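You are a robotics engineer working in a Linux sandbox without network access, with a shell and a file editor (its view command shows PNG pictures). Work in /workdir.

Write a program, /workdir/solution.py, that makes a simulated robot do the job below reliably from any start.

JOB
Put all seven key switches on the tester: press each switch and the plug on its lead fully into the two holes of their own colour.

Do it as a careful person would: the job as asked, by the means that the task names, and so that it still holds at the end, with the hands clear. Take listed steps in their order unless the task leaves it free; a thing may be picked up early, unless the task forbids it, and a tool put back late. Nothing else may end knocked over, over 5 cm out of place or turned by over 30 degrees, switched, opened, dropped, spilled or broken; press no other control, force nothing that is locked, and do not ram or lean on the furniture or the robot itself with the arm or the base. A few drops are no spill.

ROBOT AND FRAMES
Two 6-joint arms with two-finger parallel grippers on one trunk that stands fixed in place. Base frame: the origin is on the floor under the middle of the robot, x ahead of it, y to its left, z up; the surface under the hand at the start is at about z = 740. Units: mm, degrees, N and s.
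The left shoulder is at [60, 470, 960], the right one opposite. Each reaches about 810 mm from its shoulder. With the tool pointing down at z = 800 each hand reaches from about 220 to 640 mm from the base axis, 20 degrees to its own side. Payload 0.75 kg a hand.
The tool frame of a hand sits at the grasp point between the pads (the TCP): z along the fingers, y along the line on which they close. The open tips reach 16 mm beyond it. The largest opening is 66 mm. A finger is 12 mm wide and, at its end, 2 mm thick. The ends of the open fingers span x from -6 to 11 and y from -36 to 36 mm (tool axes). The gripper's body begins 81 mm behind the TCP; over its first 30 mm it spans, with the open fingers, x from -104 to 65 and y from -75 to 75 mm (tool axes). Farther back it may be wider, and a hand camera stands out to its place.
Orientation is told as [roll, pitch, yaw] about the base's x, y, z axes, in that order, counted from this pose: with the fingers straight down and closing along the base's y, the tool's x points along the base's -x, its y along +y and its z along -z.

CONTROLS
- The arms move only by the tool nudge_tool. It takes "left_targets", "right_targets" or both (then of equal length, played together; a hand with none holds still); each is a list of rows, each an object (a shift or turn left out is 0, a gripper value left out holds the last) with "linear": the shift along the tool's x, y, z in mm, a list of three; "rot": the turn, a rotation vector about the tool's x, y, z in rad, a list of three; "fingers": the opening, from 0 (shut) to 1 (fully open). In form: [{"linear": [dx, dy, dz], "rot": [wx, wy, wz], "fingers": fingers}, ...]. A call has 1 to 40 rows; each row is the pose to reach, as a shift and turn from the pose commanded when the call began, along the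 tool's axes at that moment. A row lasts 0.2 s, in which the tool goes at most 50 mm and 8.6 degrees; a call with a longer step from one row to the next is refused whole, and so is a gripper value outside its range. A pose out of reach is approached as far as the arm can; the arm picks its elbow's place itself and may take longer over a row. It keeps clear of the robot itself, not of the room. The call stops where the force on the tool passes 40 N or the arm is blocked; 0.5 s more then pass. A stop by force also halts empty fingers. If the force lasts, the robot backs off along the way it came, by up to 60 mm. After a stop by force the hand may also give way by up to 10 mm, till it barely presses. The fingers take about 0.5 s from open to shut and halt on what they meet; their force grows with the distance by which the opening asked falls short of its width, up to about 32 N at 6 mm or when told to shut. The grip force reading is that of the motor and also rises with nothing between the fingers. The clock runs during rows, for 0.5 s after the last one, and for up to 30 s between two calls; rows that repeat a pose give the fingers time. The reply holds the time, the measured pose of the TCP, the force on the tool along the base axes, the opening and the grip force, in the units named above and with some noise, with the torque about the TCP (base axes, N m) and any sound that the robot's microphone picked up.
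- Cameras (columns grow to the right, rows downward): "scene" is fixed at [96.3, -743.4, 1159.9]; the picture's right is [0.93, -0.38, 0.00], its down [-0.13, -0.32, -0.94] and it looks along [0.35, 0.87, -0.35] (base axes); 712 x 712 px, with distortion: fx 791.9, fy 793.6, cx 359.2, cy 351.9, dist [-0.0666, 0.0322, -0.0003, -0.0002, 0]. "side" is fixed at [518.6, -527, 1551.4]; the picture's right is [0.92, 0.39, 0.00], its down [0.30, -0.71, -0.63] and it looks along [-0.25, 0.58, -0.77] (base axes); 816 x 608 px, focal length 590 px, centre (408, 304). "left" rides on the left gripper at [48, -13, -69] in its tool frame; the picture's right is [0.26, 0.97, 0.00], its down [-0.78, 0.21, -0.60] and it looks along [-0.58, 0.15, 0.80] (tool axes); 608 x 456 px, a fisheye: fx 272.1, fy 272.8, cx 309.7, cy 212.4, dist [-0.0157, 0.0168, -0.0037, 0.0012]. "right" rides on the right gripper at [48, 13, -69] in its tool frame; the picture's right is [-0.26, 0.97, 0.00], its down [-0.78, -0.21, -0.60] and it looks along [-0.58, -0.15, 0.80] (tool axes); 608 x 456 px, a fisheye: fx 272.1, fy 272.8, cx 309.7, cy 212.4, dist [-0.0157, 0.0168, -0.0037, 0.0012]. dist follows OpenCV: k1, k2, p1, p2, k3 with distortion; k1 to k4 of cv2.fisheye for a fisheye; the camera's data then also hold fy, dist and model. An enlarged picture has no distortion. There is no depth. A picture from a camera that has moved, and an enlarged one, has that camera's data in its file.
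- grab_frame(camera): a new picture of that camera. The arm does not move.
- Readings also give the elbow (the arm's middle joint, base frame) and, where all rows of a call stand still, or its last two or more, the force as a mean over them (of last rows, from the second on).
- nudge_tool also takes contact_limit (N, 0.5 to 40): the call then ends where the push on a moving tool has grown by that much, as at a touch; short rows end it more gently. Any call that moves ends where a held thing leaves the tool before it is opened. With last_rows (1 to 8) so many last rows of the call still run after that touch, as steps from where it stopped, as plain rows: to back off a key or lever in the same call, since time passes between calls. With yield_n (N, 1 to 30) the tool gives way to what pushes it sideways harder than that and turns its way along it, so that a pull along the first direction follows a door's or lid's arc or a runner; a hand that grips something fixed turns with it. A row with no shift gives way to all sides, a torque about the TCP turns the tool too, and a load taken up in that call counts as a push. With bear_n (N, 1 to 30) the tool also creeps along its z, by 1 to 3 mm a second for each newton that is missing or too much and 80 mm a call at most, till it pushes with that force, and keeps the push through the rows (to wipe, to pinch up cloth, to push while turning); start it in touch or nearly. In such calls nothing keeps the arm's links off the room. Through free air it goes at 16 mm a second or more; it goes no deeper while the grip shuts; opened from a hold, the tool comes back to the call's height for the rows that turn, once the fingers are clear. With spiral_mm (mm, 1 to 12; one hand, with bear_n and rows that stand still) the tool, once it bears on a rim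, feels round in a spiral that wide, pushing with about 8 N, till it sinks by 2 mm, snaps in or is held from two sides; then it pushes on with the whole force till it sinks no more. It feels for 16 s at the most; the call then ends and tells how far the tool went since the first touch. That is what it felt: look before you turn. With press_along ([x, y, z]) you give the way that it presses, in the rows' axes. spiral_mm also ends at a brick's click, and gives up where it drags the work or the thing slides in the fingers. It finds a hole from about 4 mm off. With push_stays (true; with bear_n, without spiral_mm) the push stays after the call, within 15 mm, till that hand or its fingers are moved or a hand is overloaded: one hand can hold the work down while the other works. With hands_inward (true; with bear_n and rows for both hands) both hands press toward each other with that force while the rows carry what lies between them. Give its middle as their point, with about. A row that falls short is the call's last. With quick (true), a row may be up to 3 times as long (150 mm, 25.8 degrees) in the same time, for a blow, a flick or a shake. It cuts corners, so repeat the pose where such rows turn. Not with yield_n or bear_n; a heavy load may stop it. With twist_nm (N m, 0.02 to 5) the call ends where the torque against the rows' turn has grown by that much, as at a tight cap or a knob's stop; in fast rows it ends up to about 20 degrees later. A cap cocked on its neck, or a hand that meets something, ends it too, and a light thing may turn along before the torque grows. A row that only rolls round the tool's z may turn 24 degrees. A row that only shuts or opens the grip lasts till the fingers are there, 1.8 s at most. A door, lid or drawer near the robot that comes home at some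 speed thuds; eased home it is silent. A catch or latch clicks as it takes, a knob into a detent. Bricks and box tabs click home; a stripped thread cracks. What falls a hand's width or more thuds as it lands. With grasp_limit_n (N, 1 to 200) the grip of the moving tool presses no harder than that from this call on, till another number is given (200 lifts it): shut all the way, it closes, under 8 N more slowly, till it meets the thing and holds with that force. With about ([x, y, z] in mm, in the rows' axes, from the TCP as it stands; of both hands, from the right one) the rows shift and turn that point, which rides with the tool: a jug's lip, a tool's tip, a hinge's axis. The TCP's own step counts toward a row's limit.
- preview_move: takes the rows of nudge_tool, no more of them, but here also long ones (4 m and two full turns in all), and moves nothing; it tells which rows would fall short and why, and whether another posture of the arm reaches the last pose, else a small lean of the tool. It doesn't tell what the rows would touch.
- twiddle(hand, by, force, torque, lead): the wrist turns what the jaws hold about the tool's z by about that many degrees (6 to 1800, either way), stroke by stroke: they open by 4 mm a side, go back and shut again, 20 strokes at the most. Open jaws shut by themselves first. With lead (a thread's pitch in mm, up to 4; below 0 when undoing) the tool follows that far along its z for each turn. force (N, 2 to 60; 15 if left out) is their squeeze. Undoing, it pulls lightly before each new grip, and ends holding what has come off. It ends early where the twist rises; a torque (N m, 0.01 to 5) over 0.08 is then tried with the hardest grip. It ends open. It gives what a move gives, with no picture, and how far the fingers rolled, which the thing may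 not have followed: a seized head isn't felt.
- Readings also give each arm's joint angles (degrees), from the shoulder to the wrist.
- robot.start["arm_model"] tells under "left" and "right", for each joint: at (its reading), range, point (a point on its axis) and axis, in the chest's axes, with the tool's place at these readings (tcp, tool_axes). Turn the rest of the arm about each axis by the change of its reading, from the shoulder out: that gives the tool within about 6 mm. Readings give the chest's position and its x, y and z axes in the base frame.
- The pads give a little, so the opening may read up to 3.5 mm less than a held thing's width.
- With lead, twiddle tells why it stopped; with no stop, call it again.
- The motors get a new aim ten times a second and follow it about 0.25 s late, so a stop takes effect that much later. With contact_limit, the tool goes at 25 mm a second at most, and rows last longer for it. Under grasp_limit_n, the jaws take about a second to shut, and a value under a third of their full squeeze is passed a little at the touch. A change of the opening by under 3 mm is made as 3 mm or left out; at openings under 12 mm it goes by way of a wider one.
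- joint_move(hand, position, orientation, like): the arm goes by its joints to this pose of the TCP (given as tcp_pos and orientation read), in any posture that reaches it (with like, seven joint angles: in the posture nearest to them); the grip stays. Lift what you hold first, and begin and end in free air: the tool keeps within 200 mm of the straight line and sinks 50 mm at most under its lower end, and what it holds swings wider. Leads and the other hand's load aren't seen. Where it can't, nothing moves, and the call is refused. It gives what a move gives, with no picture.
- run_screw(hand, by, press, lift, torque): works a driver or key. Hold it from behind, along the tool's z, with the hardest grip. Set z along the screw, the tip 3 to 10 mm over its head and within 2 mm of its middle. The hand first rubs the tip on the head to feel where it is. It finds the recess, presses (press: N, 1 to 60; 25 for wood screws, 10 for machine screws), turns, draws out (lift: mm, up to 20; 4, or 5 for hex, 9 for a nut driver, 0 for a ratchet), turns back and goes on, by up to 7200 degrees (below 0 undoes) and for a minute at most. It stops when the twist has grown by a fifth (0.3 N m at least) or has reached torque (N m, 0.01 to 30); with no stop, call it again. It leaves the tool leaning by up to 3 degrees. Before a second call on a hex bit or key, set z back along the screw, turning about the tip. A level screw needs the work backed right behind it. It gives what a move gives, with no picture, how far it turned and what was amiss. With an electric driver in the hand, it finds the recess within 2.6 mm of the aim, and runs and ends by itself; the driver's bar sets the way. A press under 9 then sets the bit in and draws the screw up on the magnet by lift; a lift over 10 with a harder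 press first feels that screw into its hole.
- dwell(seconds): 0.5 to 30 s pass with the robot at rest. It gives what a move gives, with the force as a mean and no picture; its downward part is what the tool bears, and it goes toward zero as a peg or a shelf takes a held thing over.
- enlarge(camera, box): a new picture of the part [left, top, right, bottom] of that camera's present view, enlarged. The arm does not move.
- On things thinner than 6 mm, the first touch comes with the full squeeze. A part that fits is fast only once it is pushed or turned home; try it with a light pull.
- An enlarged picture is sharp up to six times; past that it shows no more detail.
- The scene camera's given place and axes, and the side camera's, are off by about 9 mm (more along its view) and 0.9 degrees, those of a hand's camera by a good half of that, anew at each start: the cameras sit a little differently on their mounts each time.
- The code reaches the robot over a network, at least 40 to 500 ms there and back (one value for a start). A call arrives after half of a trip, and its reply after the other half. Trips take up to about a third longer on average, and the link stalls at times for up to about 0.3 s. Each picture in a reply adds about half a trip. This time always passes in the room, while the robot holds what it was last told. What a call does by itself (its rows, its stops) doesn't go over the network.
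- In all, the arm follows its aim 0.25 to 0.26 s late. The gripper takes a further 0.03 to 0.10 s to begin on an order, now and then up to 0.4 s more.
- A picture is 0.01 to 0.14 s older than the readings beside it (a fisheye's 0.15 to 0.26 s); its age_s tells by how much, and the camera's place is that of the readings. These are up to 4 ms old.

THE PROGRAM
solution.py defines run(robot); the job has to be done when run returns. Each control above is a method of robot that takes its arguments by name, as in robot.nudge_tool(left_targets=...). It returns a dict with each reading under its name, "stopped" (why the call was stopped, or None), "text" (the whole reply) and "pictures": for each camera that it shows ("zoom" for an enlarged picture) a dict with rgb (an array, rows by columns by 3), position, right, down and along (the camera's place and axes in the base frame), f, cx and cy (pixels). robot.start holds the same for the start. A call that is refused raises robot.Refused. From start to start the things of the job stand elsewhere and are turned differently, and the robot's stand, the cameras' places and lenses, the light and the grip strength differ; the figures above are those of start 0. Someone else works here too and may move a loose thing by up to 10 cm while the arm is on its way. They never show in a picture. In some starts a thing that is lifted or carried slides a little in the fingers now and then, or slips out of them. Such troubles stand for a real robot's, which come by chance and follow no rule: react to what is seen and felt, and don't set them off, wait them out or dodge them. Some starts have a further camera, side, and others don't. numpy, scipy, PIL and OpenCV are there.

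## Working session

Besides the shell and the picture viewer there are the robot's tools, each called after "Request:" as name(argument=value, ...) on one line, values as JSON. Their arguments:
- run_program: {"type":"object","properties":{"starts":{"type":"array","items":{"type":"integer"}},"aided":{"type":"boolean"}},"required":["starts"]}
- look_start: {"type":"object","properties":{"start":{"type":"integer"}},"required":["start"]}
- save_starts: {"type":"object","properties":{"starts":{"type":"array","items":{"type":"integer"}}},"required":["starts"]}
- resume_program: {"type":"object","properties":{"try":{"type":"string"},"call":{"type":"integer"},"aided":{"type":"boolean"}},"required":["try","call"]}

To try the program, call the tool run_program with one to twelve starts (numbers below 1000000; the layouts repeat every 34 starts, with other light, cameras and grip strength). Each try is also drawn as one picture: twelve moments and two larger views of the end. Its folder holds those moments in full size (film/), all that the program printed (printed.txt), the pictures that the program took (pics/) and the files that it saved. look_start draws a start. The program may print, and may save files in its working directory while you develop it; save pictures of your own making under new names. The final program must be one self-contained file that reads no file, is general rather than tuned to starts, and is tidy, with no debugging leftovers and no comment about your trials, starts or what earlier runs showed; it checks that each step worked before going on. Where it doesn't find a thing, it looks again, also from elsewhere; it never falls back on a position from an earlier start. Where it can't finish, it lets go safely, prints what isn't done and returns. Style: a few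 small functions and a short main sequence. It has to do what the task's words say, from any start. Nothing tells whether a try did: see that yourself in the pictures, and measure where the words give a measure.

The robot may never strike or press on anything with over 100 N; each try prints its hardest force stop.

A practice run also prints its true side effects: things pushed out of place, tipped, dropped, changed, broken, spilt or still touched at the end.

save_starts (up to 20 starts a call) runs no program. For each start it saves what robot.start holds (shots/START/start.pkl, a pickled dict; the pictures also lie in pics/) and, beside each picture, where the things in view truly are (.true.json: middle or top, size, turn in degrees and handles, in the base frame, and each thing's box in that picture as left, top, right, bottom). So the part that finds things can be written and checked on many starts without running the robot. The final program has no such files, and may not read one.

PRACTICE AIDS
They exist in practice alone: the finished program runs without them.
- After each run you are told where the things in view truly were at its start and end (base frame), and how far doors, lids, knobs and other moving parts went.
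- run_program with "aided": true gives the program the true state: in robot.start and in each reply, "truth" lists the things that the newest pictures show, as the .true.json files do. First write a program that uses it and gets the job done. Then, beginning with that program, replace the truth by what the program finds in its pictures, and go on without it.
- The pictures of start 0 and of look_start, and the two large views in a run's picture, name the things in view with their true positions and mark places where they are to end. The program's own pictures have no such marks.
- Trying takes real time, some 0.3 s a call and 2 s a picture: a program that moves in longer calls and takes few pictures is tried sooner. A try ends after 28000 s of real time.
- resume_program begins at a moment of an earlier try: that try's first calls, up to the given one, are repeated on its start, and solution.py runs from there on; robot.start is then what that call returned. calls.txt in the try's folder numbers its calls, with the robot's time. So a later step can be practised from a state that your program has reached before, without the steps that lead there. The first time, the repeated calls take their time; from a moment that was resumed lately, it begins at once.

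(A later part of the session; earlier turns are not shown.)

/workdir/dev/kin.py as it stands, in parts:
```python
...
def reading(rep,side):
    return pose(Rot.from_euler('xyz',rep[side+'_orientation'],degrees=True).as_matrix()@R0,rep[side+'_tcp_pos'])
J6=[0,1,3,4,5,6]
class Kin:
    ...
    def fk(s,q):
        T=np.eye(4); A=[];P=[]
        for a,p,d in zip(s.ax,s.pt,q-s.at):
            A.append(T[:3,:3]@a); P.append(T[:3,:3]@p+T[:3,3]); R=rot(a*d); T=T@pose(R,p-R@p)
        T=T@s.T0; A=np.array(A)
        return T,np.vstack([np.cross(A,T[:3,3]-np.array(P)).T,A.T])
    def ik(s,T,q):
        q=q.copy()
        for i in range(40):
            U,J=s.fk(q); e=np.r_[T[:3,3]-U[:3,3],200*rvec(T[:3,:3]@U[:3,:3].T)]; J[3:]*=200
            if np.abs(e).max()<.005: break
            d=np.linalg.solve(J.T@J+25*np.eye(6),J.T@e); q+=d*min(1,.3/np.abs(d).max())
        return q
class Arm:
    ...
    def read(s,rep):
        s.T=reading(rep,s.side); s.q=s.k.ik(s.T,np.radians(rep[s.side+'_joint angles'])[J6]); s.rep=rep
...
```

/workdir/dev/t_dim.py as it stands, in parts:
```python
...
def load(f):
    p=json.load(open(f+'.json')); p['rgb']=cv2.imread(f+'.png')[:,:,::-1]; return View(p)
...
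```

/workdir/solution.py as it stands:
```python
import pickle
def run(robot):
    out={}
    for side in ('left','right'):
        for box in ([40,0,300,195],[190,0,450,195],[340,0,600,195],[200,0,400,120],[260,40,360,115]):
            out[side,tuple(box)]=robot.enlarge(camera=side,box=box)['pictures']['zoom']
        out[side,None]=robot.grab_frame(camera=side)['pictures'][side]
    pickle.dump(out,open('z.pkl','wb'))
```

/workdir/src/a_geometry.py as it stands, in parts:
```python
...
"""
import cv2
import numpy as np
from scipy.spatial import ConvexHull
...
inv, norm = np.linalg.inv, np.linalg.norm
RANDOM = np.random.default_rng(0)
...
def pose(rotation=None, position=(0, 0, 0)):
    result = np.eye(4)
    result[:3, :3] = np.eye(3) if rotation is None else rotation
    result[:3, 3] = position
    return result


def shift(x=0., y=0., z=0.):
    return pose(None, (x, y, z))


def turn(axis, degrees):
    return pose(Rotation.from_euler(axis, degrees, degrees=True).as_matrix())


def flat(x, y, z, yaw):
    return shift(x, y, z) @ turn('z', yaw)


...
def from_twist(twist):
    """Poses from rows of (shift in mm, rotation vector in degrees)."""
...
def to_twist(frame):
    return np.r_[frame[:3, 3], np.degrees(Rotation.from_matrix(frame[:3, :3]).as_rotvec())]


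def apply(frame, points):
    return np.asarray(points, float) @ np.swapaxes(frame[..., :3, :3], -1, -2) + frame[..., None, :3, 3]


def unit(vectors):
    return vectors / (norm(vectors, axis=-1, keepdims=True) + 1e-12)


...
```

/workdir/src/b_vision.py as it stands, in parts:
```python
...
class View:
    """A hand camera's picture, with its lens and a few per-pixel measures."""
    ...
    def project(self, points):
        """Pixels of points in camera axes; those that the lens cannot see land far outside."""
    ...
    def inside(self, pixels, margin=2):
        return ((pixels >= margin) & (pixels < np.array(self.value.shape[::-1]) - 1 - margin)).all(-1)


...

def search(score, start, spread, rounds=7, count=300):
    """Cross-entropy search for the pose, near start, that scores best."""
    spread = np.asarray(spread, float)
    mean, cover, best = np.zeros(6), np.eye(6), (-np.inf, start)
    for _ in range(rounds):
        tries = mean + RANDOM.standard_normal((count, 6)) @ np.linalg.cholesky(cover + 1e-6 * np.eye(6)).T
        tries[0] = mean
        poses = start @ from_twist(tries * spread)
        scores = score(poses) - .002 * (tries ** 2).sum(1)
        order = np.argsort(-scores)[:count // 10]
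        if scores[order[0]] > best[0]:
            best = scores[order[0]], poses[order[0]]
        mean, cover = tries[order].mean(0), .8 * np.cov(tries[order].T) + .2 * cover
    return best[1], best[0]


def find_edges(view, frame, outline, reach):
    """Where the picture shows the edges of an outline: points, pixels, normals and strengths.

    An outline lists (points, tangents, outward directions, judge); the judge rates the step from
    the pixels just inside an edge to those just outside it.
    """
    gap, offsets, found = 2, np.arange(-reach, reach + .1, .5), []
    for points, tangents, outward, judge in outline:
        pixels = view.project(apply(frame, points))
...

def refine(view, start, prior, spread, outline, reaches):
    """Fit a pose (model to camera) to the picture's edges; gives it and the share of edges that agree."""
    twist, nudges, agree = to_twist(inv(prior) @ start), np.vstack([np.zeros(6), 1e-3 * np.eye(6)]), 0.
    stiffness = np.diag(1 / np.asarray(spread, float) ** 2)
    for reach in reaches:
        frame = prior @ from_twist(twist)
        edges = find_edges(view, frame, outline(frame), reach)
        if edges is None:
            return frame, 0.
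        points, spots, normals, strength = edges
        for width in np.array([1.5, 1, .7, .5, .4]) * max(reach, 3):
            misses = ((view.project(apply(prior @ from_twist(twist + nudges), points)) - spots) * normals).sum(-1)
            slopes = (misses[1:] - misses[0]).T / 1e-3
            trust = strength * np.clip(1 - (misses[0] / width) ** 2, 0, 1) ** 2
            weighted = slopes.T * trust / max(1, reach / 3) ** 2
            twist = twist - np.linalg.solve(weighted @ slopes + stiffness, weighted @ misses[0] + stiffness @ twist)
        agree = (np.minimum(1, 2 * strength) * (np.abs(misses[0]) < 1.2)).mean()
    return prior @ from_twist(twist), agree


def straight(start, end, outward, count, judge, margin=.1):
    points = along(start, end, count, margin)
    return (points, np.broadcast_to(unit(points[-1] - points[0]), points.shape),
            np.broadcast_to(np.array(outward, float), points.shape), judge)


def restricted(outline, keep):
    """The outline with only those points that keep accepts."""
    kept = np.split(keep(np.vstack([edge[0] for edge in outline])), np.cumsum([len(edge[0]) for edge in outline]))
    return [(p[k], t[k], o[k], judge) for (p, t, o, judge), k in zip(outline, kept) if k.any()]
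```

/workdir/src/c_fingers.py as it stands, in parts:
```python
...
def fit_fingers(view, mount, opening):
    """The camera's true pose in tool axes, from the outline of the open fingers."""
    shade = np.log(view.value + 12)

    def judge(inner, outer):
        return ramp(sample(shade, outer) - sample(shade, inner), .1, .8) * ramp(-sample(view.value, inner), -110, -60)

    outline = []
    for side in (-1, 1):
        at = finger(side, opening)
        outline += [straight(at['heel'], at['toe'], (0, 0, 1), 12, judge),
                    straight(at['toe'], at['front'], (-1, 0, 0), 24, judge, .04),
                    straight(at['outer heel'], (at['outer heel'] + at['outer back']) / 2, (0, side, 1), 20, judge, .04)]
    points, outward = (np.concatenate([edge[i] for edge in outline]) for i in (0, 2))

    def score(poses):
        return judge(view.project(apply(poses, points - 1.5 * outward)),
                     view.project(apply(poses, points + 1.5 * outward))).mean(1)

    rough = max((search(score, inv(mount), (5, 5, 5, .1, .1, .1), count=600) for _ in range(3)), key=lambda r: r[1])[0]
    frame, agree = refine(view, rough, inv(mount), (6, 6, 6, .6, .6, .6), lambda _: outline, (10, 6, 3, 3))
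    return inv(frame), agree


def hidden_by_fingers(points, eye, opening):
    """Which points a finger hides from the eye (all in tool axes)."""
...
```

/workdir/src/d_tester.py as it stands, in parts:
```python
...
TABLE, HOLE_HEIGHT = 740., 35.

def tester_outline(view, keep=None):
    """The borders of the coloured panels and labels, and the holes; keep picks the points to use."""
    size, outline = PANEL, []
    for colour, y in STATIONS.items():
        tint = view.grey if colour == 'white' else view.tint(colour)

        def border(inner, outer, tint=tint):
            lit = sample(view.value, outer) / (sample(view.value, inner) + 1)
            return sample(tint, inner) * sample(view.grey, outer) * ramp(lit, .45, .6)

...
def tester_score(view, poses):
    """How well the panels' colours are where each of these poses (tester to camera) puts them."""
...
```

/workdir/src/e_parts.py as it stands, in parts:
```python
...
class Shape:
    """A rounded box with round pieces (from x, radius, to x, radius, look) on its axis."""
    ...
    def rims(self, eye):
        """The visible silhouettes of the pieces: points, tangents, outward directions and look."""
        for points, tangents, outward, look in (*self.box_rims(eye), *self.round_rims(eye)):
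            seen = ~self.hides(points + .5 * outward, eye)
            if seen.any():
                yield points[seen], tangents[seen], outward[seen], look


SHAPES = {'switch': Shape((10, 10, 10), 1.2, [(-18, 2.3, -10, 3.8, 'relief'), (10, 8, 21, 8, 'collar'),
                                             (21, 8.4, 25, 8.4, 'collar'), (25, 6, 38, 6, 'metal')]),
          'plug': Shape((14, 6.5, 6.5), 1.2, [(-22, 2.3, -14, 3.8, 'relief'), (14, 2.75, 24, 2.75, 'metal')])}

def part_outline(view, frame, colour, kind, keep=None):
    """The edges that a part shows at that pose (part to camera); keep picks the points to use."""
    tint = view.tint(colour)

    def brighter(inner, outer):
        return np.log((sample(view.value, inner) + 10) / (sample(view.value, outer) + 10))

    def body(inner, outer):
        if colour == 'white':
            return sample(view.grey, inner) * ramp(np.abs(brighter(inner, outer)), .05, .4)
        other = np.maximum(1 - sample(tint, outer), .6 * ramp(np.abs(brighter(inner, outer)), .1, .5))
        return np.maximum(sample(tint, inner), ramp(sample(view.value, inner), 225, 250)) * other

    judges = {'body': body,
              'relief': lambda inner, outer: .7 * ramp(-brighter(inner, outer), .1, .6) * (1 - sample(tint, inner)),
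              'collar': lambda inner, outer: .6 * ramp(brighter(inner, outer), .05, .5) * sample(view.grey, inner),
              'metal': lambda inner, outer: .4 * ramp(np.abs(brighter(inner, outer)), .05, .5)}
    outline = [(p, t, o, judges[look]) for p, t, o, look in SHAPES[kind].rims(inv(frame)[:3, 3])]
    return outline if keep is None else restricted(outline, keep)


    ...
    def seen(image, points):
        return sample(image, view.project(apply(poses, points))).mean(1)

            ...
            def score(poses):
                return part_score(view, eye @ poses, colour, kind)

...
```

View /workdir/tmp/a.png

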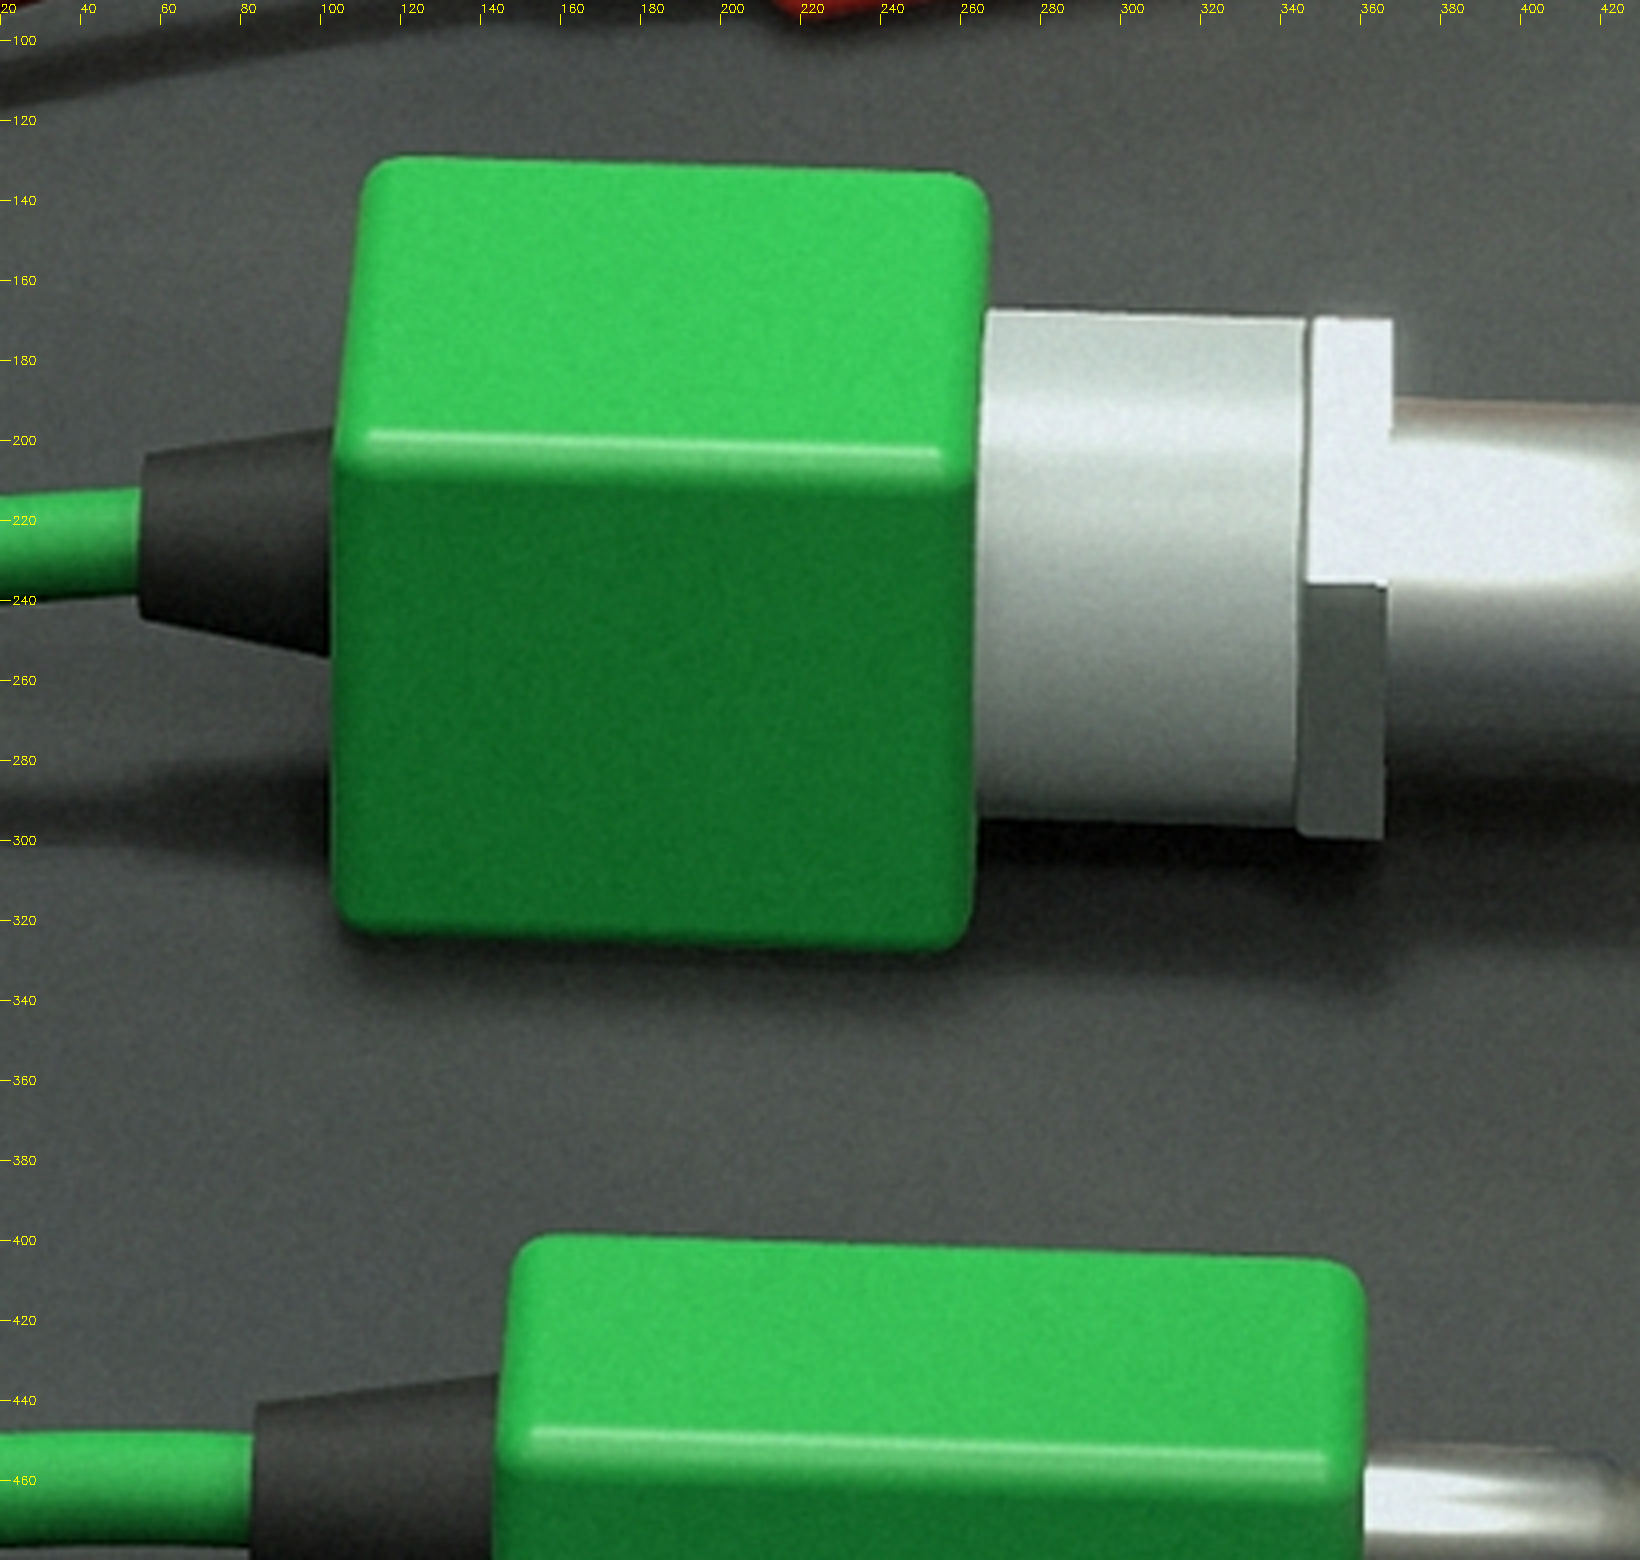

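```bash
cd /workdir; python3 - <<'E'
s=open('src/e_parts.py').read()
a=s.index("SHAPES = {"); b=s.index("def part_outline")
s=s[:a]+'''SHAPES = {'switch': Shape((11, 10, 10), 1.5, [(-18, 2.8, -11, 4, 'relief'), (11, 8.65, 22.3, 8.65, 'collar'),
                                             (22.3, 9.2, 25, 9.2, 'nut'), (25, 6.3, 38, 6.3, 'metal')]),
          'plug': Shape((14, 6.5, 6.5), 1.5, [(-22, 2.8, -14, 4, 'relief'), (14, 2.85, 24, 2.85, 'metal')])}


'''+s[b:]
s=s.replace("in SHAPES[kind].rims(inv(frame)[:3, 3])]","in SHAPES[kind].rims(inv(frame)[:3, 3]) if look in judges]")
open('src/e_parts.py','w').write(s)
E
python3 - <<'E'
import sys;sys.path.insert(0,'/workdir/dev')
from kin import *
np.set_printoptions(precision=2,suppress=True,linewidth=200)
start,log=pickle.load(open('/workdir/runs/009_start8/log.pkl','rb'))
k=Kin(start,'right')
for l in log:
    r=l['rep'];T=reading(r,'right');q=k.ik(T,np.radians(r['right_joint angles'])[J6]);qc=k.ik(l['cmd'],q)
    J=k.fk(q)[1];J[:3]/=1000
    tau=-J.T@np.r_[r['right_ft_force'],r['right_moment']]
    if l['tag'] in('j0','j1','j2','step','dwell'): print(l['tag'],np.degrees(qc-q),tau,np.degrees(q)[:3])
E
```

```text
dwell [ 0.21 -0.45 -0.9  -0.01  0.48 -0.05] [ 1.03 -0.8  -2.76 -0.21 -1.58  0.  ] [48.9  34.1  81.58]
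dwell [ 0.22 -0.5  -0.75 -0.06  0.39  0.02] [ 1.04 -0.22 -2.15 -0.08 -1.37  0.  ] [48.9  34.15 81.43]
dwell [ 0.19 -0.53 -0.67 -0.07  0.34  0.03] [ 0.87 -0.26 -1.74 -0.04 -1.09  0.01] [48.92 34.18 81.35]
j0 [ 0.22 -0.53 -0.68 -0.05  0.32 -0.06] [-0.   -0.95 -2.25 -0.31 -1.07  0.06] [49.   34.19 81.36]
j0 [ 0.27 -0.52 -0.69 -0.06  0.33  0.  ] [ 0.78 -0.5  -2.01 -0.13 -1.15  0.01] [49.04 34.17 81.37]
j0 [ 0.23 -0.55 -0.64 -0.01  0.21 -0.06] [ 0.92 -0.6  -2.09 -0.12 -1.19 -0.02] [49.18 34.2  81.32]
j0 [ 0.12 -0.61 -0.5  -0.08 -0.04 -0.08] [ 1.02 -0.58 -2.45 -0.14 -1.44  0.03] [49.39 34.26 81.18]
j0 [ 0.19 -0.64 -0.45 -0.28  0.02  0.12] [-0.36  0.01 -0.25 -0.04 -0.27  0.06] [49.42 34.29 81.13]
j0 [ 0.28 -0.65 -0.46 -0.27  0.04  0.09] [ 0.22  0.58  0.11  0.14 -0.29  0.03] [49.44 34.31 81.14]
j0 [ 0.17 -0.64 -0.5  -0.28  0.11  0.17] [-0.6   0.83  0.49  0.03  0.01  0.02] [49.44 34.29 81.18]
j0 [ 0.06 -0.64 -0.53 -0.27  0.12  0.14] [-0.07 -0.14 -0.1  -0.   -0.09  0.01] [49.45 34.29 81.21]
j0 [-0.06 -0.69 -0.46 -0.16 -0.08  0.06] [ 0.83 -0.61 -2.15 -0.24 -1.19 -0.06] [49.48 34.34 81.14]
j0 [-0.16 -0.7  -0.41 -0.17 -0.11  0.08] [ 0.06  0.17 -1.36 -0.27 -0.9  -0.02] [49.48 34.36 81.09]
j0 [-0.2  -0.68 -0.44 -0.21 -0.05  0.25] [-0.2  -0.27 -2.02 -0.43 -1.17 -0.05] [49.42 34.33 81.12]
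j0 [-0.1  -0.69 -0.38 -0.38 -0.08  0.29] [ 0.15 -0.94 -2.56 -0.37 -1.31  0.01] [49.22 34.34 81.06]
j0 [-0.16 -0.72 -0.3  -0.39 -0.15  0.26] [-0.07  0.46 -0.54 -0.05 -0.49  0.02] [49.18 34.38 80.98]
j0 [-0.05 -0.69 -0.37 -0.4  -0.07  0.35] [-0.32  0.25 -0.28 -0.08 -0.27  0.02] [48.97 34.34 81.05]
j0 [-0.02 -0.71 -0.35 -0.55 -0.05  0.56] [ 0.01  0.26 -0.74 -0.04 -0.57  0.04] [48.84 34.36 81.03]
j0 [-0.04 -0.78 -0.22 -0.54 -0.15  0.65] [ 0.05  0.25 -0.67 -0.03 -0.55  0.04] [48.75 34.44 80.9 ]
j0 [-0.16 -0.76 -0.24  0.04 -0.18 -0.27] [ 0.43  0.22 -0.22  0.11 -0.32  0.01] [48.78 34.41 80.92]
j0 [-0.11 -0.76 -0.33 -0.08 -0.07 -0.1 ] [ 0.1  -0.3  -0.35 -0.   -0.27  0.01] [48.63 34.41 81.01]
j0 [ 0.02 -0.76 -0.34 -0.08 -0.04 -0.08] [-0.22 -0.18 -0.5  -0.09 -0.39  0.02] [48.59 34.41 81.02]
j0 [ 0.15 -0.79 -0.27 -0.23 -0.11  0.06] [-0.46  0.2  -0.16 -0.1  -0.18  0.03] [48.57 34.45 80.95]
j0 [ 0.23 -0.79 -0.27 -0.22 -0.12  0.04] [ 0.71 -0.04 -0.77  0.08 -0.53  0.04] [48.58 34.45 80.95]
j0 [ 0.21 -0.77 -0.27 -0.26 -0.1  -0.03] [ 0.99 -0.09 -1.18  0.1  -0.8   0.04] [48.7  34.42 80.95]
j0 [ 0.06 -0.78 -0.3  -0.11 -0.05 -0.01] [ 0.31  0.24 -0.36 -0.07 -0.21 -0.07] [48.95 34.43 80.98]
j0 [ 0.15 -0.83 -0.18 -0.19 -0.24  0.05] [ 0.68  0.3  -0.64  0.02 -0.48 -0.02] [48.97 34.48 80.86]
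j1 [ 0.09 -0.53 -0.21  0.1  -0.21 -0.29] [0.08 1.19 1.49 0.28 0.5  0.02] [49.03 34.49 80.89]
j1 [ 0.09 -0.25 -0.25  0.1  -0.12 -0.04] [ 0.38  0.26 -0.69 -0.03 -0.6  -0.02] [49.02 34.5  80.93]
j1 [ 0.06 -0.17 -0.32  0.15  0.04 -0.12] [ 0.38  1.33  0.62  0.21 -0.25 -0.01] [49.05 34.72 81.  ]
j1 [ 0.04 -0.5  -0.31 -0.09 -0.27 -0.03] [ 0.88 -1.13 -3.35 -0.32 -1.88  0.02] [49.08 35.35 80.99]
j1 [ 0.02 -0.26 -0.2  -0.09 -0.37 -0.12] [ 0.25  0.92 -0.23  0.02 -0.62 -0.  ] [49.1  35.42 80.88]
j1 [ 0.04 -0.23 -0.18 -0.08 -0.24 -0.11] [ 0.63  1.43  0.41  0.26 -0.38 -0.01] [49.08 35.68 80.86]
j1 [ 0.05 -0.51 -0.19 -0.25 -0.19 -0.02] [ 0.87 -0.64 -2.55 -0.18 -1.47  0.02] [49.07 36.27 80.87]
j1 [ 0.05 -0.32 -0.23 -0.25 -0.2  -0.07] [ 0.18  0.1  -0.8  -0.08 -0.68 -0.01] [49.07 36.37 80.91]
j1 [ 0.03 -0.65 -0.19 -0.22 -0.26 -0.01] [ 0.87 -0.88 -2.66 -0.24 -1.49 -0.01] [49.09 36.41 80.87]
j1 [ 0.06 -0.97 -0.16 -0.51 -0.3   0.12] [ 0.6  -0.17 -1.86 -0.11 -1.21  0.01] [49.06 36.42 80.84]
j1 [ 0.05 -1.28 -0.1  -0.22 -0.36  0.11] [-0.03  0.21  0.36  0.11  0.18  0.04] [49.07 36.43 80.78]
j1 [-0.   -1.58 -0.13  0.09 -0.36 -0.33] [ 0.06  0.41  0.79  0.14  0.3  -0.01] [49.12 36.43 80.81]
j1 [-0.01 -1.88 -0.1   0.08 -0.38 -0.32] [-0.4  -0.89 -0.32 -0.18  0.19 -0.01] [49.13 36.43 80.78]
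j1 [ 0.05 -2.15 -0.07 -0.58 -0.32  0.55] [ 0.12 -1.57 -0.94 -0.14 -0.09  0.02] [49.07 36.4  80.75]
j1 [ 0.   -2.45 -0.08 -0.39 -0.14  0.2 ] [-0.47  0.18  2.    0.22  1.24  0.01] [49.11 36.4  80.76]
j1 [ 0.01 -2.69 -0.19 -0.31  0.03  0.13] [-0.46 -1.27  0.6  -0.05  0.96  0.  ] [49.11 36.34 80.87]
j1 [ 0.04 -2.75 -0.22 -0.31 -0.04  0.15] [-0.72 -0.71  1.81  0.08  1.61 -0.01] [49.07 36.1  80.9 ]
j1 [ 0.04 -2.99 -0.17 -0.42 -0.06  0.26] [-0.41 -1.91 -0.18 -0.16  0.72  0.01] [49.08 36.04 80.85]
j1 [ 0.04 -2.85 -0.06 -0.29 -0.18  0.19] [-0.6  -1.23  1.52 -0.    1.51 -0.03] [49.08 35.6  80.74]
j1 [ 0.05 -2.95 -0.18 -0.26 -0.11  0.2 ] [-0.35 -1.46  0.49 -0.05  1.03  0.03] [49.07 35.4  80.86]
j1 [ 0.03 -2.81 -0.11  0.   -0.17 -0.15] [-1.   -0.26  2.35  0.08  1.74 -0.02] [49.09 34.96 80.79]
j1 [ 0.03 -3.   -0.24  0.04 -0.2  -0.11] [-0.32 -1.66 -0.44 -0.14  0.46  0.04] [49.09 34.86 80.92]
j1 [ 0.01 -2.63 -0.22 -0.18  0.04  0.03] [-0.62 -0.62  1.82  0.1   1.5   0.01] [49.11 34.18 80.9 ]
j1 [ 0.01 -2.79 -0.26 -0.08 -0.05 -0.09] [-0.63 -0.71  1.54  0.07  1.34  0.01] [49.11 34.04 80.94]
j1 [ 0.01 -2.44 -0.29 -0.08  0.16 -0.26] [-0.78  0.3   2.92  0.24  1.84 -0.  ] [49.11 34.   80.97]
j1 [ 0.01 -2.09 -0.39 -0.11  0.29  0.26] [-0.43 -1.39  0.21 -0.1   0.77 -0.02] [49.11 33.94 81.07]
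j1 [ 0.01 -1.78 -0.39 -0.11  0.28  0.27] [-0.22 -0.16  1.48  0.13  1.01 -0.04] [49.11 33.93 81.07]
j1 [ 0.   -1.51 -0.31 -0.17  0.06  0.06] [ 0.45 -1.15 -1.66 -0.18 -0.65 -0.  ] [49.11 33.97 80.99]
j1 [-0.01 -1.2  -0.33 -0.17  0.06  0.04] [-0.73 -0.24  0.24 -0.16  0.25 -0.02] [49.12 33.96 81.01]
j1 [ 0.03 -0.9  -0.33 -0.52  0.19  0.3 ] [ 0.22 -0.09 -0.7  -0.04 -0.33 -0.01] [49.09 33.96 81.01]
j1 [ 0.   -0.65 -0.26 -0.32  0.06  0.24] [ 0.35  0.26 -0.18  0.02 -0.21 -0.03] [49.12 34.01 80.94]
j1 [ 0.02 -0.32 -0.33 -0.22  0.19  0.09] [-0.07  0.55 -0.16 -0.05 -0.21 -0.03] [49.09 33.98 81.01]
j2 [-0.02 -0.41 -0.08 -0.11  0.07  0.06] [ 0.23  0.65 -0.56 -0.02 -0.56 -0.02] [49.14 34.06 80.96]
j2 [ 0.01 -0.38 -0.13 -0.11  0.18  0.09] [-0.33  1.08  1.39  0.15  0.51 -0.02] [49.11 34.03 81.21]
j2 [ 0.   -0.45  0.06 -0.2  -0.01  0.12] [-0.27  1.5   1.89  0.22  0.75 -0.04] [49.11 34.11 81.22]
j2 [ 0.   -0.48 -0.17 -0.13  0.12  0.08] [-0.66  0.77  0.92 -0.04  0.44 -0.04] [49.11 34.14 81.65]
j2 [ 0.01 -0.47 -0.05 -0.1   0.18  0.04] [-0.28  1.14  1.33  0.11  0.49 -0.02] [49.11 34.12 81.73]
j2 [ 0.02 -0.47 -0.13 -0.09  0.11  0.02] [-0.03  1.68  1.75  0.32  0.55 -0.  ] [49.1  34.12 82.01]
j2 [ 0.02 -0.47 -0.37 -0.07  0.15 -0.  ] [ 0.29  0.92 -0.13  0.05 -0.31  0.01] [49.09 34.12 82.05]
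j2 [-0.01 -0.46 -0.56 -0.15 -0.23  0.03] [ 0.68 -0.37 -1.76 -0.11 -1.19 -0.01] [49.12 34.11 82.04]
j2 [ 0.03 -0.55 -0.43 -0.49 -0.29  0.38] [ 1.   -0.65 -3.   -0.22 -1.83  0.01] [49.09 34.21 81.71]
j2 [ 0.   -0.57 -0.6  -0.37 -0.27  0.28] [-0.03 -0.5  -2.06 -0.32 -1.38  0.02] [49.11 34.22 81.68]
j2 [ 0.02 -0.52 -0.79 -0.45 -0.21  0.37] [ 0.92 -0.39 -2.68 -0.22 -1.78 -0.  ] [49.09 34.18 81.67]
j2 [ 0.02 -0.52 -0.59 -0.38 -0.26  0.3 ] [ 0.12 -0.31 -2.28 -0.32 -1.43  0.  ] [49.09 34.17 81.27]
j2 [ 0.03 -0.53 -0.76 -0.42 -0.23  0.25] [ 0.22  0.01 -1.11 -0.16 -0.88 -0.05] [49.09 34.18 81.24]
j2 [ 0.   -0.6  -0.75 -0.38 -0.27  0.16] [ 0.65 -1.01 -2.98 -0.37 -1.68 -0.02] [49.12 34.26 81.03]
j2 [ 0.05 -0.58 -0.54 -0.54 -0.23  0.38] [ 0.44 -0.97 -2.95 -0.34 -1.65  0.01] [49.07 34.23 80.62]
j2 [ 0.05 -0.61 -0.55 -0.1  -0.24  0.06] [ 0.51 -0.69 -2.6  -0.27 -1.65  0.03] [49.07 34.26 80.43]
j2 [ 0.02 -0.6  -0.48 -0.08 -0.23 -0.05] [ 0.93 -0.9  -3.06 -0.24 -1.82  0.02] [49.1  34.26 80.16]
j2 [ 0.03 -0.66 -0.32 -0.23 -0.44  0.08] [ 1.18 -1.11 -3.38 -0.26 -1.93  0.03] [49.09 34.31 79.8 ]
j2 [ 0.05 -0.63 -0.15 -0.29 -0.34  0.15] [-0.04  0.88 -0.01 -0.03 -0.4  -0.03] [49.06 34.28 79.83]
j2 [ 0.04 -0.67  0.08 -0.26 -0.38  0.02] [ 0.25  1.25  1.19  0.23  0.22 -0.03] [49.08 34.32 79.8 ]
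j2 [ 0.02 -0.68  0.   -0.11 -0.19 -0.29] [-0.35  1.7   2.13  0.3   0.77 -0.  ] [49.1  34.33 80.08]
j2 [ 0.06 -0.66 -0.01 -0.18 -0.    0.15] [0.21 0.66 0.82 0.26 0.33 0.05] [49.06 34.31 80.29]
j2 [ 0.03 -0.67 -0.13 -0.16  0.    0.17] [-0.34  1.51  2.01  0.3   0.78  0.02] [49.08 34.32 80.61]
j2 [ 0.03 -0.67 -0.06 -0.21 -0.19  0.07] [ 0.42  0.25 -0.81  0.01 -0.56  0.03] [49.08 34.32 80.74]
step [ 0.28 -2.92  0.17  0.24  0.51  0.24] [-0.72 -0.24  2.77  0.26  2.21  0.03] [50.84 33.57 83.51]
dwell [ 0.25 -2.82  0.09  0.12  0.45  0.3 ] [-0.48 -0.48  2.26  0.25  1.93  0.04] [50.87 33.48 83.59]
dwell [ 0.24 -2.78  0.03  0.13  0.46  0.28] [-0.33 -0.86  1.81  0.2   1.72  0.04] [50.88 33.43 83.65]
dwell [ 0.2  -2.76  0.04  0.17  0.32  0.22] [-0.16 -0.53  1.98  0.3   1.67  0.04] [50.92 33.42 83.64]
dwell [ 0.19 -2.7  -0.04  0.17  0.33  0.21] [-0.65 -0.48  1.73  0.1   1.53  0.01] [50.92 33.35 83.72]
dwell [ 0.18 -2.67 -0.05  0.17  0.31  0.22] [-0.51 -0.64  1.67  0.15  1.54  0.06] [50.93 33.32 83.73]
dwell [ 0.17 -2.62 -0.1   0.17  0.3   0.2 ] [-0.63 -1.12  1.38  0.03  1.51  0.03] [50.95 33.27 83.78]
dwell [ 0.14 -2.58 -0.16  0.18  0.31  0.16] [-0.4  -0.31  1.65  0.18  1.36  0.02] [50.97 33.24 83.84]
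dwell [ 0.14 -2.55 -0.17  0.18  0.29  0.16] [-0.2  -1.09  0.86  0.11  1.07  0.04] [50.98 33.21 83.85]
dwell [ 0.09 -2.21 -0.34  0.15  0.35  0.2 ] [-0.78 -0.88  0.45 -0.08  0.74  0.07] [51.02 32.86 84.02]
```

```bash
cd /workdir; python3 - <<'E'
s=open('src/b_vision.py').read()
a=s.index("def search("); b=s.index("def find_edges")
s=s[:a]+'''def covariance(spread):
    """A pose's covariance, from itself or from six standard deviations."""
    return np.diag(np.square(spread) + 1e-8) if np.ndim(spread) == 1 else spread


def search(score, start, spread, rounds=7, count=300):
    """Cross-entropy search for the pose, near start, that scores best."""
    scale = np.linalg.cholesky(covariance(spread)).T
    mean, cover, best = np.zeros(6), np.eye(6), (-np.inf, start)
    for _ in range(rounds):
        tries = mean + RANDOM.standard_normal((count, 6)) @ np.linalg.cholesky(cover + 1e-6 * np.eye(6)).T
        tries[0] = mean
        poses = start @ from_twist(tries @ scale)
        scores = score(poses) - .002 * (tries ** 2).sum(1)
        order = np.argsort(-scores)[:count // 10]
        if scores[order[0]] > best[0]:
            best = scores[order[0]], poses[order[0]]
        mean, cover = tries[order].mean(0), .8 * np.cov(tries[order].T) + .2 * cover
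    return best[1], best[0]


'''+s[b:]
a=s.index("def refine("); b=s.index("def straight")
s=s[:a]+'''Fit = namedtuple('Fit', 'pose cover agree count')


def refine(view, start, prior, spread, outline, reaches):
    """Fit a pose (model to camera) to the picture's edges, and tell what share and number of them agree."""
    twist, nudges = to_twist(inv(prior) @ start), np.vstack([np.zeros(6), 1e-3 * np.eye(6)])
    stiffness = inv(covariance(spread))
    for reach in reaches:
        frame = prior @ from_twist(twist)
        edges = find_edges(view, frame, outline(frame), reach)
        if edges is None:
            return Fit(frame, covariance(spread), 0., 0.)
        points, spots, normals, strength = edges
        for width in np.array([1.5, 1, .7, .5, .4]) * max(reach, 4):
            misses = ((view.project(apply(prior @ from_twist(twist + nudges), points)) - spots) * normals).sum(-1)
            slopes = (misses[1:] - misses[0]).T / 1e-3
            trust = strength * np.clip(1 - (misses[0] / width) ** 2, 0, 1) ** 2
            weighted = slopes.T * trust / max(1, reach / 4) ** 2
            cover = inv(weighted @ slopes + stiffness)
            twist = twist - cover @ (weighted @ misses[0] + stiffness @ twist)
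    agree = np.minimum(1, 3 * strength) * (np.abs(misses[0]) < 1.4)
    return Fit(prior @ from_twist(twist), cover, agree.mean(), agree.sum())


'''+s[b:]
open('src/b_vision.py','w').write(s)
s=open('src/a_geometry.py').read()
s=s.replace('import cv2\n','from collections import namedtuple\n\nimport cv2\n')
open('src/a_geometry.py','w').write(s)
s=open('src/c_fingers.py').read()
s=s.replace('''    frame, agree = refine(view, rough, inv(mount), (6, 6, 6, .6, .6, .6), lambda _: outline, (10, 6, 3, 3))
    return inv(frame), agree
''','''    return refine(view, rough, inv(mount), (6, 6, 6, .6, .6, .6), lambda _: outline, (10, 6, 3, 3))
''').replace("The camera's true pose in tool axes, from the outline of the open fingers.","Where the tool truly is in the camera's axes, from the outline of the open fingers.")
open('src/c_fingers.py','w').write(s)
E
cat > src/f_arm.py <<'E'


# ---------------------------------------------------------------- the arms

JOINTS = [0, 1, 3, 4, 5, 6]
DOWN = pose(np.diag([-1., 1., -1.]))
OPEN = 66.


class Trouble(Exception):
    """A step did not work out; the job may be taken up again from what is seen."""


def hand(yaw, pitch, roll=0.):
    """A hand that leans forward by pitch, toward the heading yaw."""
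    return turn('ZXY', [yaw, roll, -pitch]) @ DOWN


def read_pose(reply, side):
    return shift(*reply[side + '_tcp_pos']) @ turn('xyz', reply[side + '_orientation']) @ DOWN


class Chain:
    """The kinematics of one arm, with joints in degrees."""

    def __init__(self, start, side):
        model, chest = start['arm_model'][side], pose(np.array(start['chest axes']).T, start['chest position'])
        self.zero, self.limits = np.array(model['at'])[JOINTS], np.array(model['range'])[JOINTS]
        self.points = apply(chest, np.array(model['point'])[JOINTS])
        self.axes = unit(np.array(model['axis'])[JOINTS] @ chest[:3, :3].T)
        self.end = chest @ pose(Rotation.from_matrix(np.array(model['tool_axes']).T).as_matrix(), model['tcp'])

    def links(self, joints):
        frames = [np.eye(4)]
        for axis, point, angle in zip(self.axes, self.points, np.radians(joints - self.zero)):
            rotation = cv2.Rodrigues(axis * angle)[0]
            frames.append(frames[-1] @ pose(rotation, point - rotation @ point))
        return np.array(frames[1:])

    def forward(self, joints):
        return self.links(joints)[-1] @ self.end

    def jacobian(self, joints):
        """The tool's motion (mm and degrees, base axes) for a degree of each joint, and its pose."""
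        links = self.links(joints)
        tool, axes = links[-1] @ self.end, (links[:, :3, :3] @ self.axes[..., None])[..., 0]
        arms = tool[:3, 3] - apply(links, self.points[:, None])[:, 0]
        return np.vstack([np.radians(np.cross(axes, arms)).T, axes.T]), tool

    def inverse(self, target, joints):
        weights = np.array([1, 1, 1, 3, 3, 3.])
        for _ in range(40):
            slopes, tool = self.jacobian(joints)
            miss = weights * np.r_[target[:3, 3] - tool[:3, 3],
                                   np.degrees(cv2.Rodrigues(target[:3, :3] @ tool[:3, :3].T)[0].ravel())]
            if np.abs(miss).max() < .01:
                break
            slopes = slopes * weights[:, None]
            step = np.linalg.solve(slopes.T @ slopes + .01 * np.eye(6), slopes.T @ miss)
            joints = np.clip(joints + step * min(1, 15 / np.abs(step).max()), *self.limits.T)
        return joints


class Knowledge:
    """Where the tester stands (x, y, yaw) and how far each joint is from its reading, as a Kalman filter."""

    OFFSETS = {'left': slice(3, 9), 'right': slice(9, 15)}

    def __init__(self):
        self.state = np.zeros(15)
        self.cover = np.diag(np.r_[30, 30, 5, [.7, .7, .7, 2.2, 2.2, 2.5] * 2] ** 2)

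    def tester(self, state=None):
        x, y, yaw = (self.state if state is None else state)[:3]
        return flat(x, y, TABLE + HOLE_HEIGHT, yaw)

    def loosen(self, part, spread):
        self.cover[part, part] += np.diag(np.square(spread))

    @staticmethod
    def slopes(predict, state):
        back = inv(predict(state))
        return np.array([to_twist(back @ predict(state + step)) for step in 1e-3 * np.eye(15)]).T / 1e-3

    def expect(self, predict):
        slopes = self.slopes(predict, self.state)
        return predict(self.state), slopes @ self.cover @ slopes.T

    def learn(self, predict, fit):
        state = self.state
        for _ in range(3):
            slopes = self.slopes(predict, state)
            gain = self.cover @ slopes.T @ inv(slopes @ self.cover @ slopes.T + fit.cover)
            state = self.state + gain @ (to_twist(inv(predict(state)) @ fit.pose) + slopes @ (state - self.state))
        self.state, self.cover = state, self.cover - gain @ slopes @ self.cover


class Arm:
    """One arm with its camera.  Its poses are true ones; friction and sag are made up for, joint by joint."""

    def __init__(self, robot, side, known):
        self.robot, self.side, self.known = robot, side, known
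        self.chain, self.lens = Chain(robot.start, side), View(robot.start['pictures'][side])
        self.nominal = inv(read_pose(robot.start, side)) @ self.lens.given
        self.mount = inv(fit_fingers(self.lens, self.nominal, OPEN).pose)
        self.lags = np.array([[-.19, -2.6, -.7, -.3, -.3, -.15], [.16, -.4, .05, .1, .25, .15]])
        self.command, self.sighted = None, None
        self.read(robot.start)

    def read(self, reply):
        self.angles = reply[self.side + '_joint angles']
        self.joints = self.chain.inverse(read_pose(reply, self.side), np.array(self.angles)[JOINTS])
        self.opening, self.force = reply[self.side + '_opening'], np.array(reply[self.side + '_ft_force'])
        self.stopped = reply['stopped']

    def offsets(self, state=None):
        return (self.known.state if state is None else state)[Knowledge.OFFSETS[self.side]]

    def tool(self, state=None):
        return self.chain.forward(self.joints + self.offsets(state))

    def camera(self, state=None):
        return self.tool(state) @ self.mount

    def joints_for(self, target, near=None):
        return self.chain.inverse(target, (self.joints if near is None else near) + self.offsets()) - self.offsets()

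    def anchor(self):
        """Give the arm an absolute command, from which all later rows are counted."""
        self.command = self.chain.forward(self.joints + self.lags.mean(0))
        angles = Rotation.from_matrix((self.command @ DOWN)[:3, :3]).as_euler('xyz', degrees=True)
        self.read(self.robot.joint_move(hand=self.side, position=self.command[:3, 3].tolist(),
                                        orientation=angles.tolist(), like=self.angles))

    def send(self, commands, opening=None, **options):
        poses = [self.command]
        for command in commands:
            poses += between(poses[-1], command, 45, 8)
        for first in range(1, len(poses), 40):
            twists = [to_twist(inv(self.command) @ frame) for frame in poses[first:first + 40]]
            rows = [dict(linear=twist[:3].tolist(), rot=np.radians(twist[3:]).tolist(),
                         **({} if opening is None else {'fingers': opening / OPEN})) for twist in twists]
            self.read(self.robot.nudge_tool(**{self.side + '_targets': rows}, **options))
            self.command = poses[first:first + 40][-1]
            if self.stopped:
                self.command = None
                raise Trouble(f'the {self.side} arm was stopped: {self.stopped}')

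    def follow(self, *waypoints, opening=None, pace=25):
        """Go straight from waypoint to waypoint, then ease the joints so that they do not creep."""
        if self.command is None:
            self.anchor()
        path, here = [self.joints], self.tool()
        for target in waypoints:
            for frame in between(here, target, pace, 5):
                path.append(self.joints_for(frame, path[-1]))
            here = target
        ways = np.clip(np.diff(path, axis=0) / .03, -1, 1)
        aims = path[1:] + self.lags.mean(0) + ways * (self.lags[1] - self.lags[0]) / 2
        commands = [self.chain.forward(aim) for aim in (*aims, aims[-1], aims[-1], path[-1] + self.lags.mean(0))]
        self.send(commands, opening)
        short = np.clip(path[-1] - self.joints, -.5, .5)
        self.lags += .5 * short * [ways[-1] < -.99, ways[-1] > .99]
        self.lags[1] = np.maximum(self.lags[1], self.lags[0])

    def settle(self, target, tolerance, tries=4):
        for _ in range(tries):
            miss = to_twist(inv(target) @ self.tool())
            if max(norm(miss[:3]), norm(miss[3:]) / 1.5) < tolerance:
                return
            self.follow(target)

    def grip(self, opening):
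        self.send([self.command] * 4, opening)

    def look(self, points, margin=8):
        """An enlarged picture of the region that holds these points."""
        pixels = self.lens.project(apply(inv(self.camera()), points))
        size = np.array(self.lens.value.shape[::-1])
        low = np.clip(pixels.min(0) - margin, 0, size - 60)
        high = np.clip(pixels.max(0) + margin, low + 60, size)
        view = View(self.robot.enlarge(camera=self.side, box=[int(v) for v in (*low, *high)])['pictures']['zoom'])
        self.joints = self.chain.inverse(view.given @ inv(self.nominal), self.joints)
        return view

    def unhidden(self, frame):
        """A test for which points, given in this frame, the fingers leave in sight."""
        local = inv(self.tool()) @ frame
        return lambda points: ~hidden_by_fingers(apply(local, points), self.mount[:3, 3], self.opening)

    def sight_tester(self, view, keep=None):
        """Correct what is known of arm and tester from the panels in this picture; tells whether they fit."""
        if self.sighted is not None:
            drift = .02 + .004 * min(norm(self.joints - self.sighted), 40)
            self.known.loosen(Knowledge.OFFSETS[self.side], drift * np.array([.5, .5, .5, 1, 1, 1]))
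        self.sighted = self.joints

        def predict(state):
            return inv(self.camera(state)) @ self.known.tester(state)

        prior, cover = self.known.expect(predict)
        cover = 4 * cover + covariance((.5, .5, .5, .05, .05, .05))
        outline = restricted(tester_outline(view), lambda points: view.inside(view.project(apply(prior, points)), -40))
        outline = restricted(outline, self.unhidden(self.known.tester()))
        outline = outline if keep is None else restricted(outline, keep)
        fit = refine(view, prior, prior, cover, lambda _: outline, (12, 6, 3, 3))
        if fit.agree < .55:
            rough = search(lambda poses: tester_score(view, poses), prior, cover / 2, 10)[0]
            fit = max(fit, refine(view, rough, prior, cover, lambda _: outline, (8, 5, 3, 3)), key=lambda f: f.agree)
        if fit.agree < .4 or fit.count < 25:
            return False
        self.known.learn(predict, fit)
        return True
E
cat >> src/a_geometry.py <<'E'


def between(start, end, length, angle):
    """Even steps from one pose to another, none longer than length and angle; the last is the end."""
    twist = to_twist(inv(start) @ end)
    count = int(max(norm(twist[:3]) / length, norm(twist[3:]) / angle)) + 1
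    return list(start @ from_twist(np.arange(1, count + 1)[:, None] / count * twist))
E
python3 - <<'E'
s=open('/workdir/src/b_vision.py').read()
s=s.replace('''    kept = np.split(''','''    if not outline:
        return outline
    kept = np.split(''')
open('/workdir/src/b_vision.py','w').write(s)
s=open('/workdir/src/d_tester.py').read()
s=s.replace("def tester_outline(view, keep=None):","def tester_outline(view):").replace("and the holes; keep picks the points to use.","and the holes.").replace("return outline if keep is None else restricted(outline, keep)","return outline")
s+='''

def behind_tester(points, eye, margin=4.):
    """Which points lie in the tester's box or behind it, seen from the eye (all in the tester's frame)."""
    corners = (np.array([(0, -310, -HOLE_HEIGHT), (135, 310, HOLE_HEIGHT)]) + [[-margin], [margin]]) - eye
    shares = corners[:, None] / (points.reshape(-1, 3) - eye + 1e-9)
    return (shares.min(0).max(-1) < np.minimum(shares.max(0).min(-1), 1)).reshape(points.shape[:-1])
'''
open('/workdir/src/d_tester.py','w').write(s)
s=open('/workdir/src/e_parts.py').read()
s=s.replace("def part_outline(view, frame, colour, kind, keep=None):","def part_outline(view, frame, colour, kind):").replace("; keep picks the points to use.",".")
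s=s.replace("    outline = [(p, t, o, judges[look])","    return [(p, t, o, judges[look])").replace("    return outline if keep is None else restricted(outline, keep)\n","")
open('/workdir/src/e_parts.py','w').write(s)
E
cat > dev/hooks.py <<'E'


# ================= development hooks
import pickle as _pk, time as _tm
np.set_printoptions(precision=2, suppress=True, linewidth=200)
_N = [0]
_refine = refine
def _draw(view, fit, outline, tag):
    im = getattr(view, 'im', None)
    if im is None:
        im = view.im = np.ascontiguousarray(view.rgb[:, :, ::-1].astype(np.uint8)); _N[0] += 1; view.n = _N[0]
    for p, _, _, _ in outline:
        for u in view.project(apply(fit.pose, p)):
            if view.inside(u): cv2.circle(im, tuple(np.round(u * 16).astype(int).tolist()), 14, (255, 0, 255), -1, cv2.LINE_AA, 4)
    view.rows = getattr(view, 'rows', 0) + 1
    cv2.putText(im, '%s %.2f %d' % (tag, fit.agree, fit.count), (4, 14 * view.rows), 0, .45, (0, 255, 255))
    cv2.imwrite('fit_%03d.jpg' % view.n, im)
def refine(view, start, prior, spread, outline, reaches):
    import sys
    fit = _refine(view, start, prior, spread, outline, reaches)
    tag = sys._getframe(1).f_code.co_name
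    _draw(view, fit, outline(fit.pose), tag)
    if VERBOSE: print('   fit', view.n, tag, 'agree %.2f n %d' % (fit.agree, fit.count), 'cam move', to_twist(prior @ inv(fit.pose)), 'model move', to_twist(inv(prior) @ fit.pose))
    return fit
VERBOSE = True
def peek(robot, p, half, cam='scene'):
    c = robot.start['pictures'][cam] if cam in robot.start.get('pictures', {}) else dict(position=np.array([96.3, -743.4, 1159.9]), right=[.9267, -.3759, 0], down=[-.1302, -.3211, -.9381], along=[.3526, .8693, -.3465], f=791.9, cx=359.2, cy=351.9)
    q = np.array([c['right'], c['down'], c['along']]) @ (np.array(p) - c['position'])
    u = q[:2] / q[2] * c['f'] + [c['cx'], c['cy']]; h = half * c['f'] / q[2]
    b = np.clip([u[0] - h, u[1] - h, u[0] + h, u[1] + h], 0, 712 if cam == 'scene' else 608)
    im = robot.enlarge(camera=cam, box=[int(x) for x in b])['pictures']['zoom']['rgb']
    _N[0] += 1; cv2.imwrite('fit_%03d.jpg' % _N[0], im[:, :, ::-1])
E
cat > dev/build.py <<'E'
import sys,glob
t=''.join(open(f).read() for f in sorted(glob.glob('/workdir/src/*.py')))
for f in sys.argv[1:]: t+=open(f).read()
open('/workdir/solution.py','w').write(t)
compile(t,'solution.py','exec')
E
```

```text
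(no output)
```

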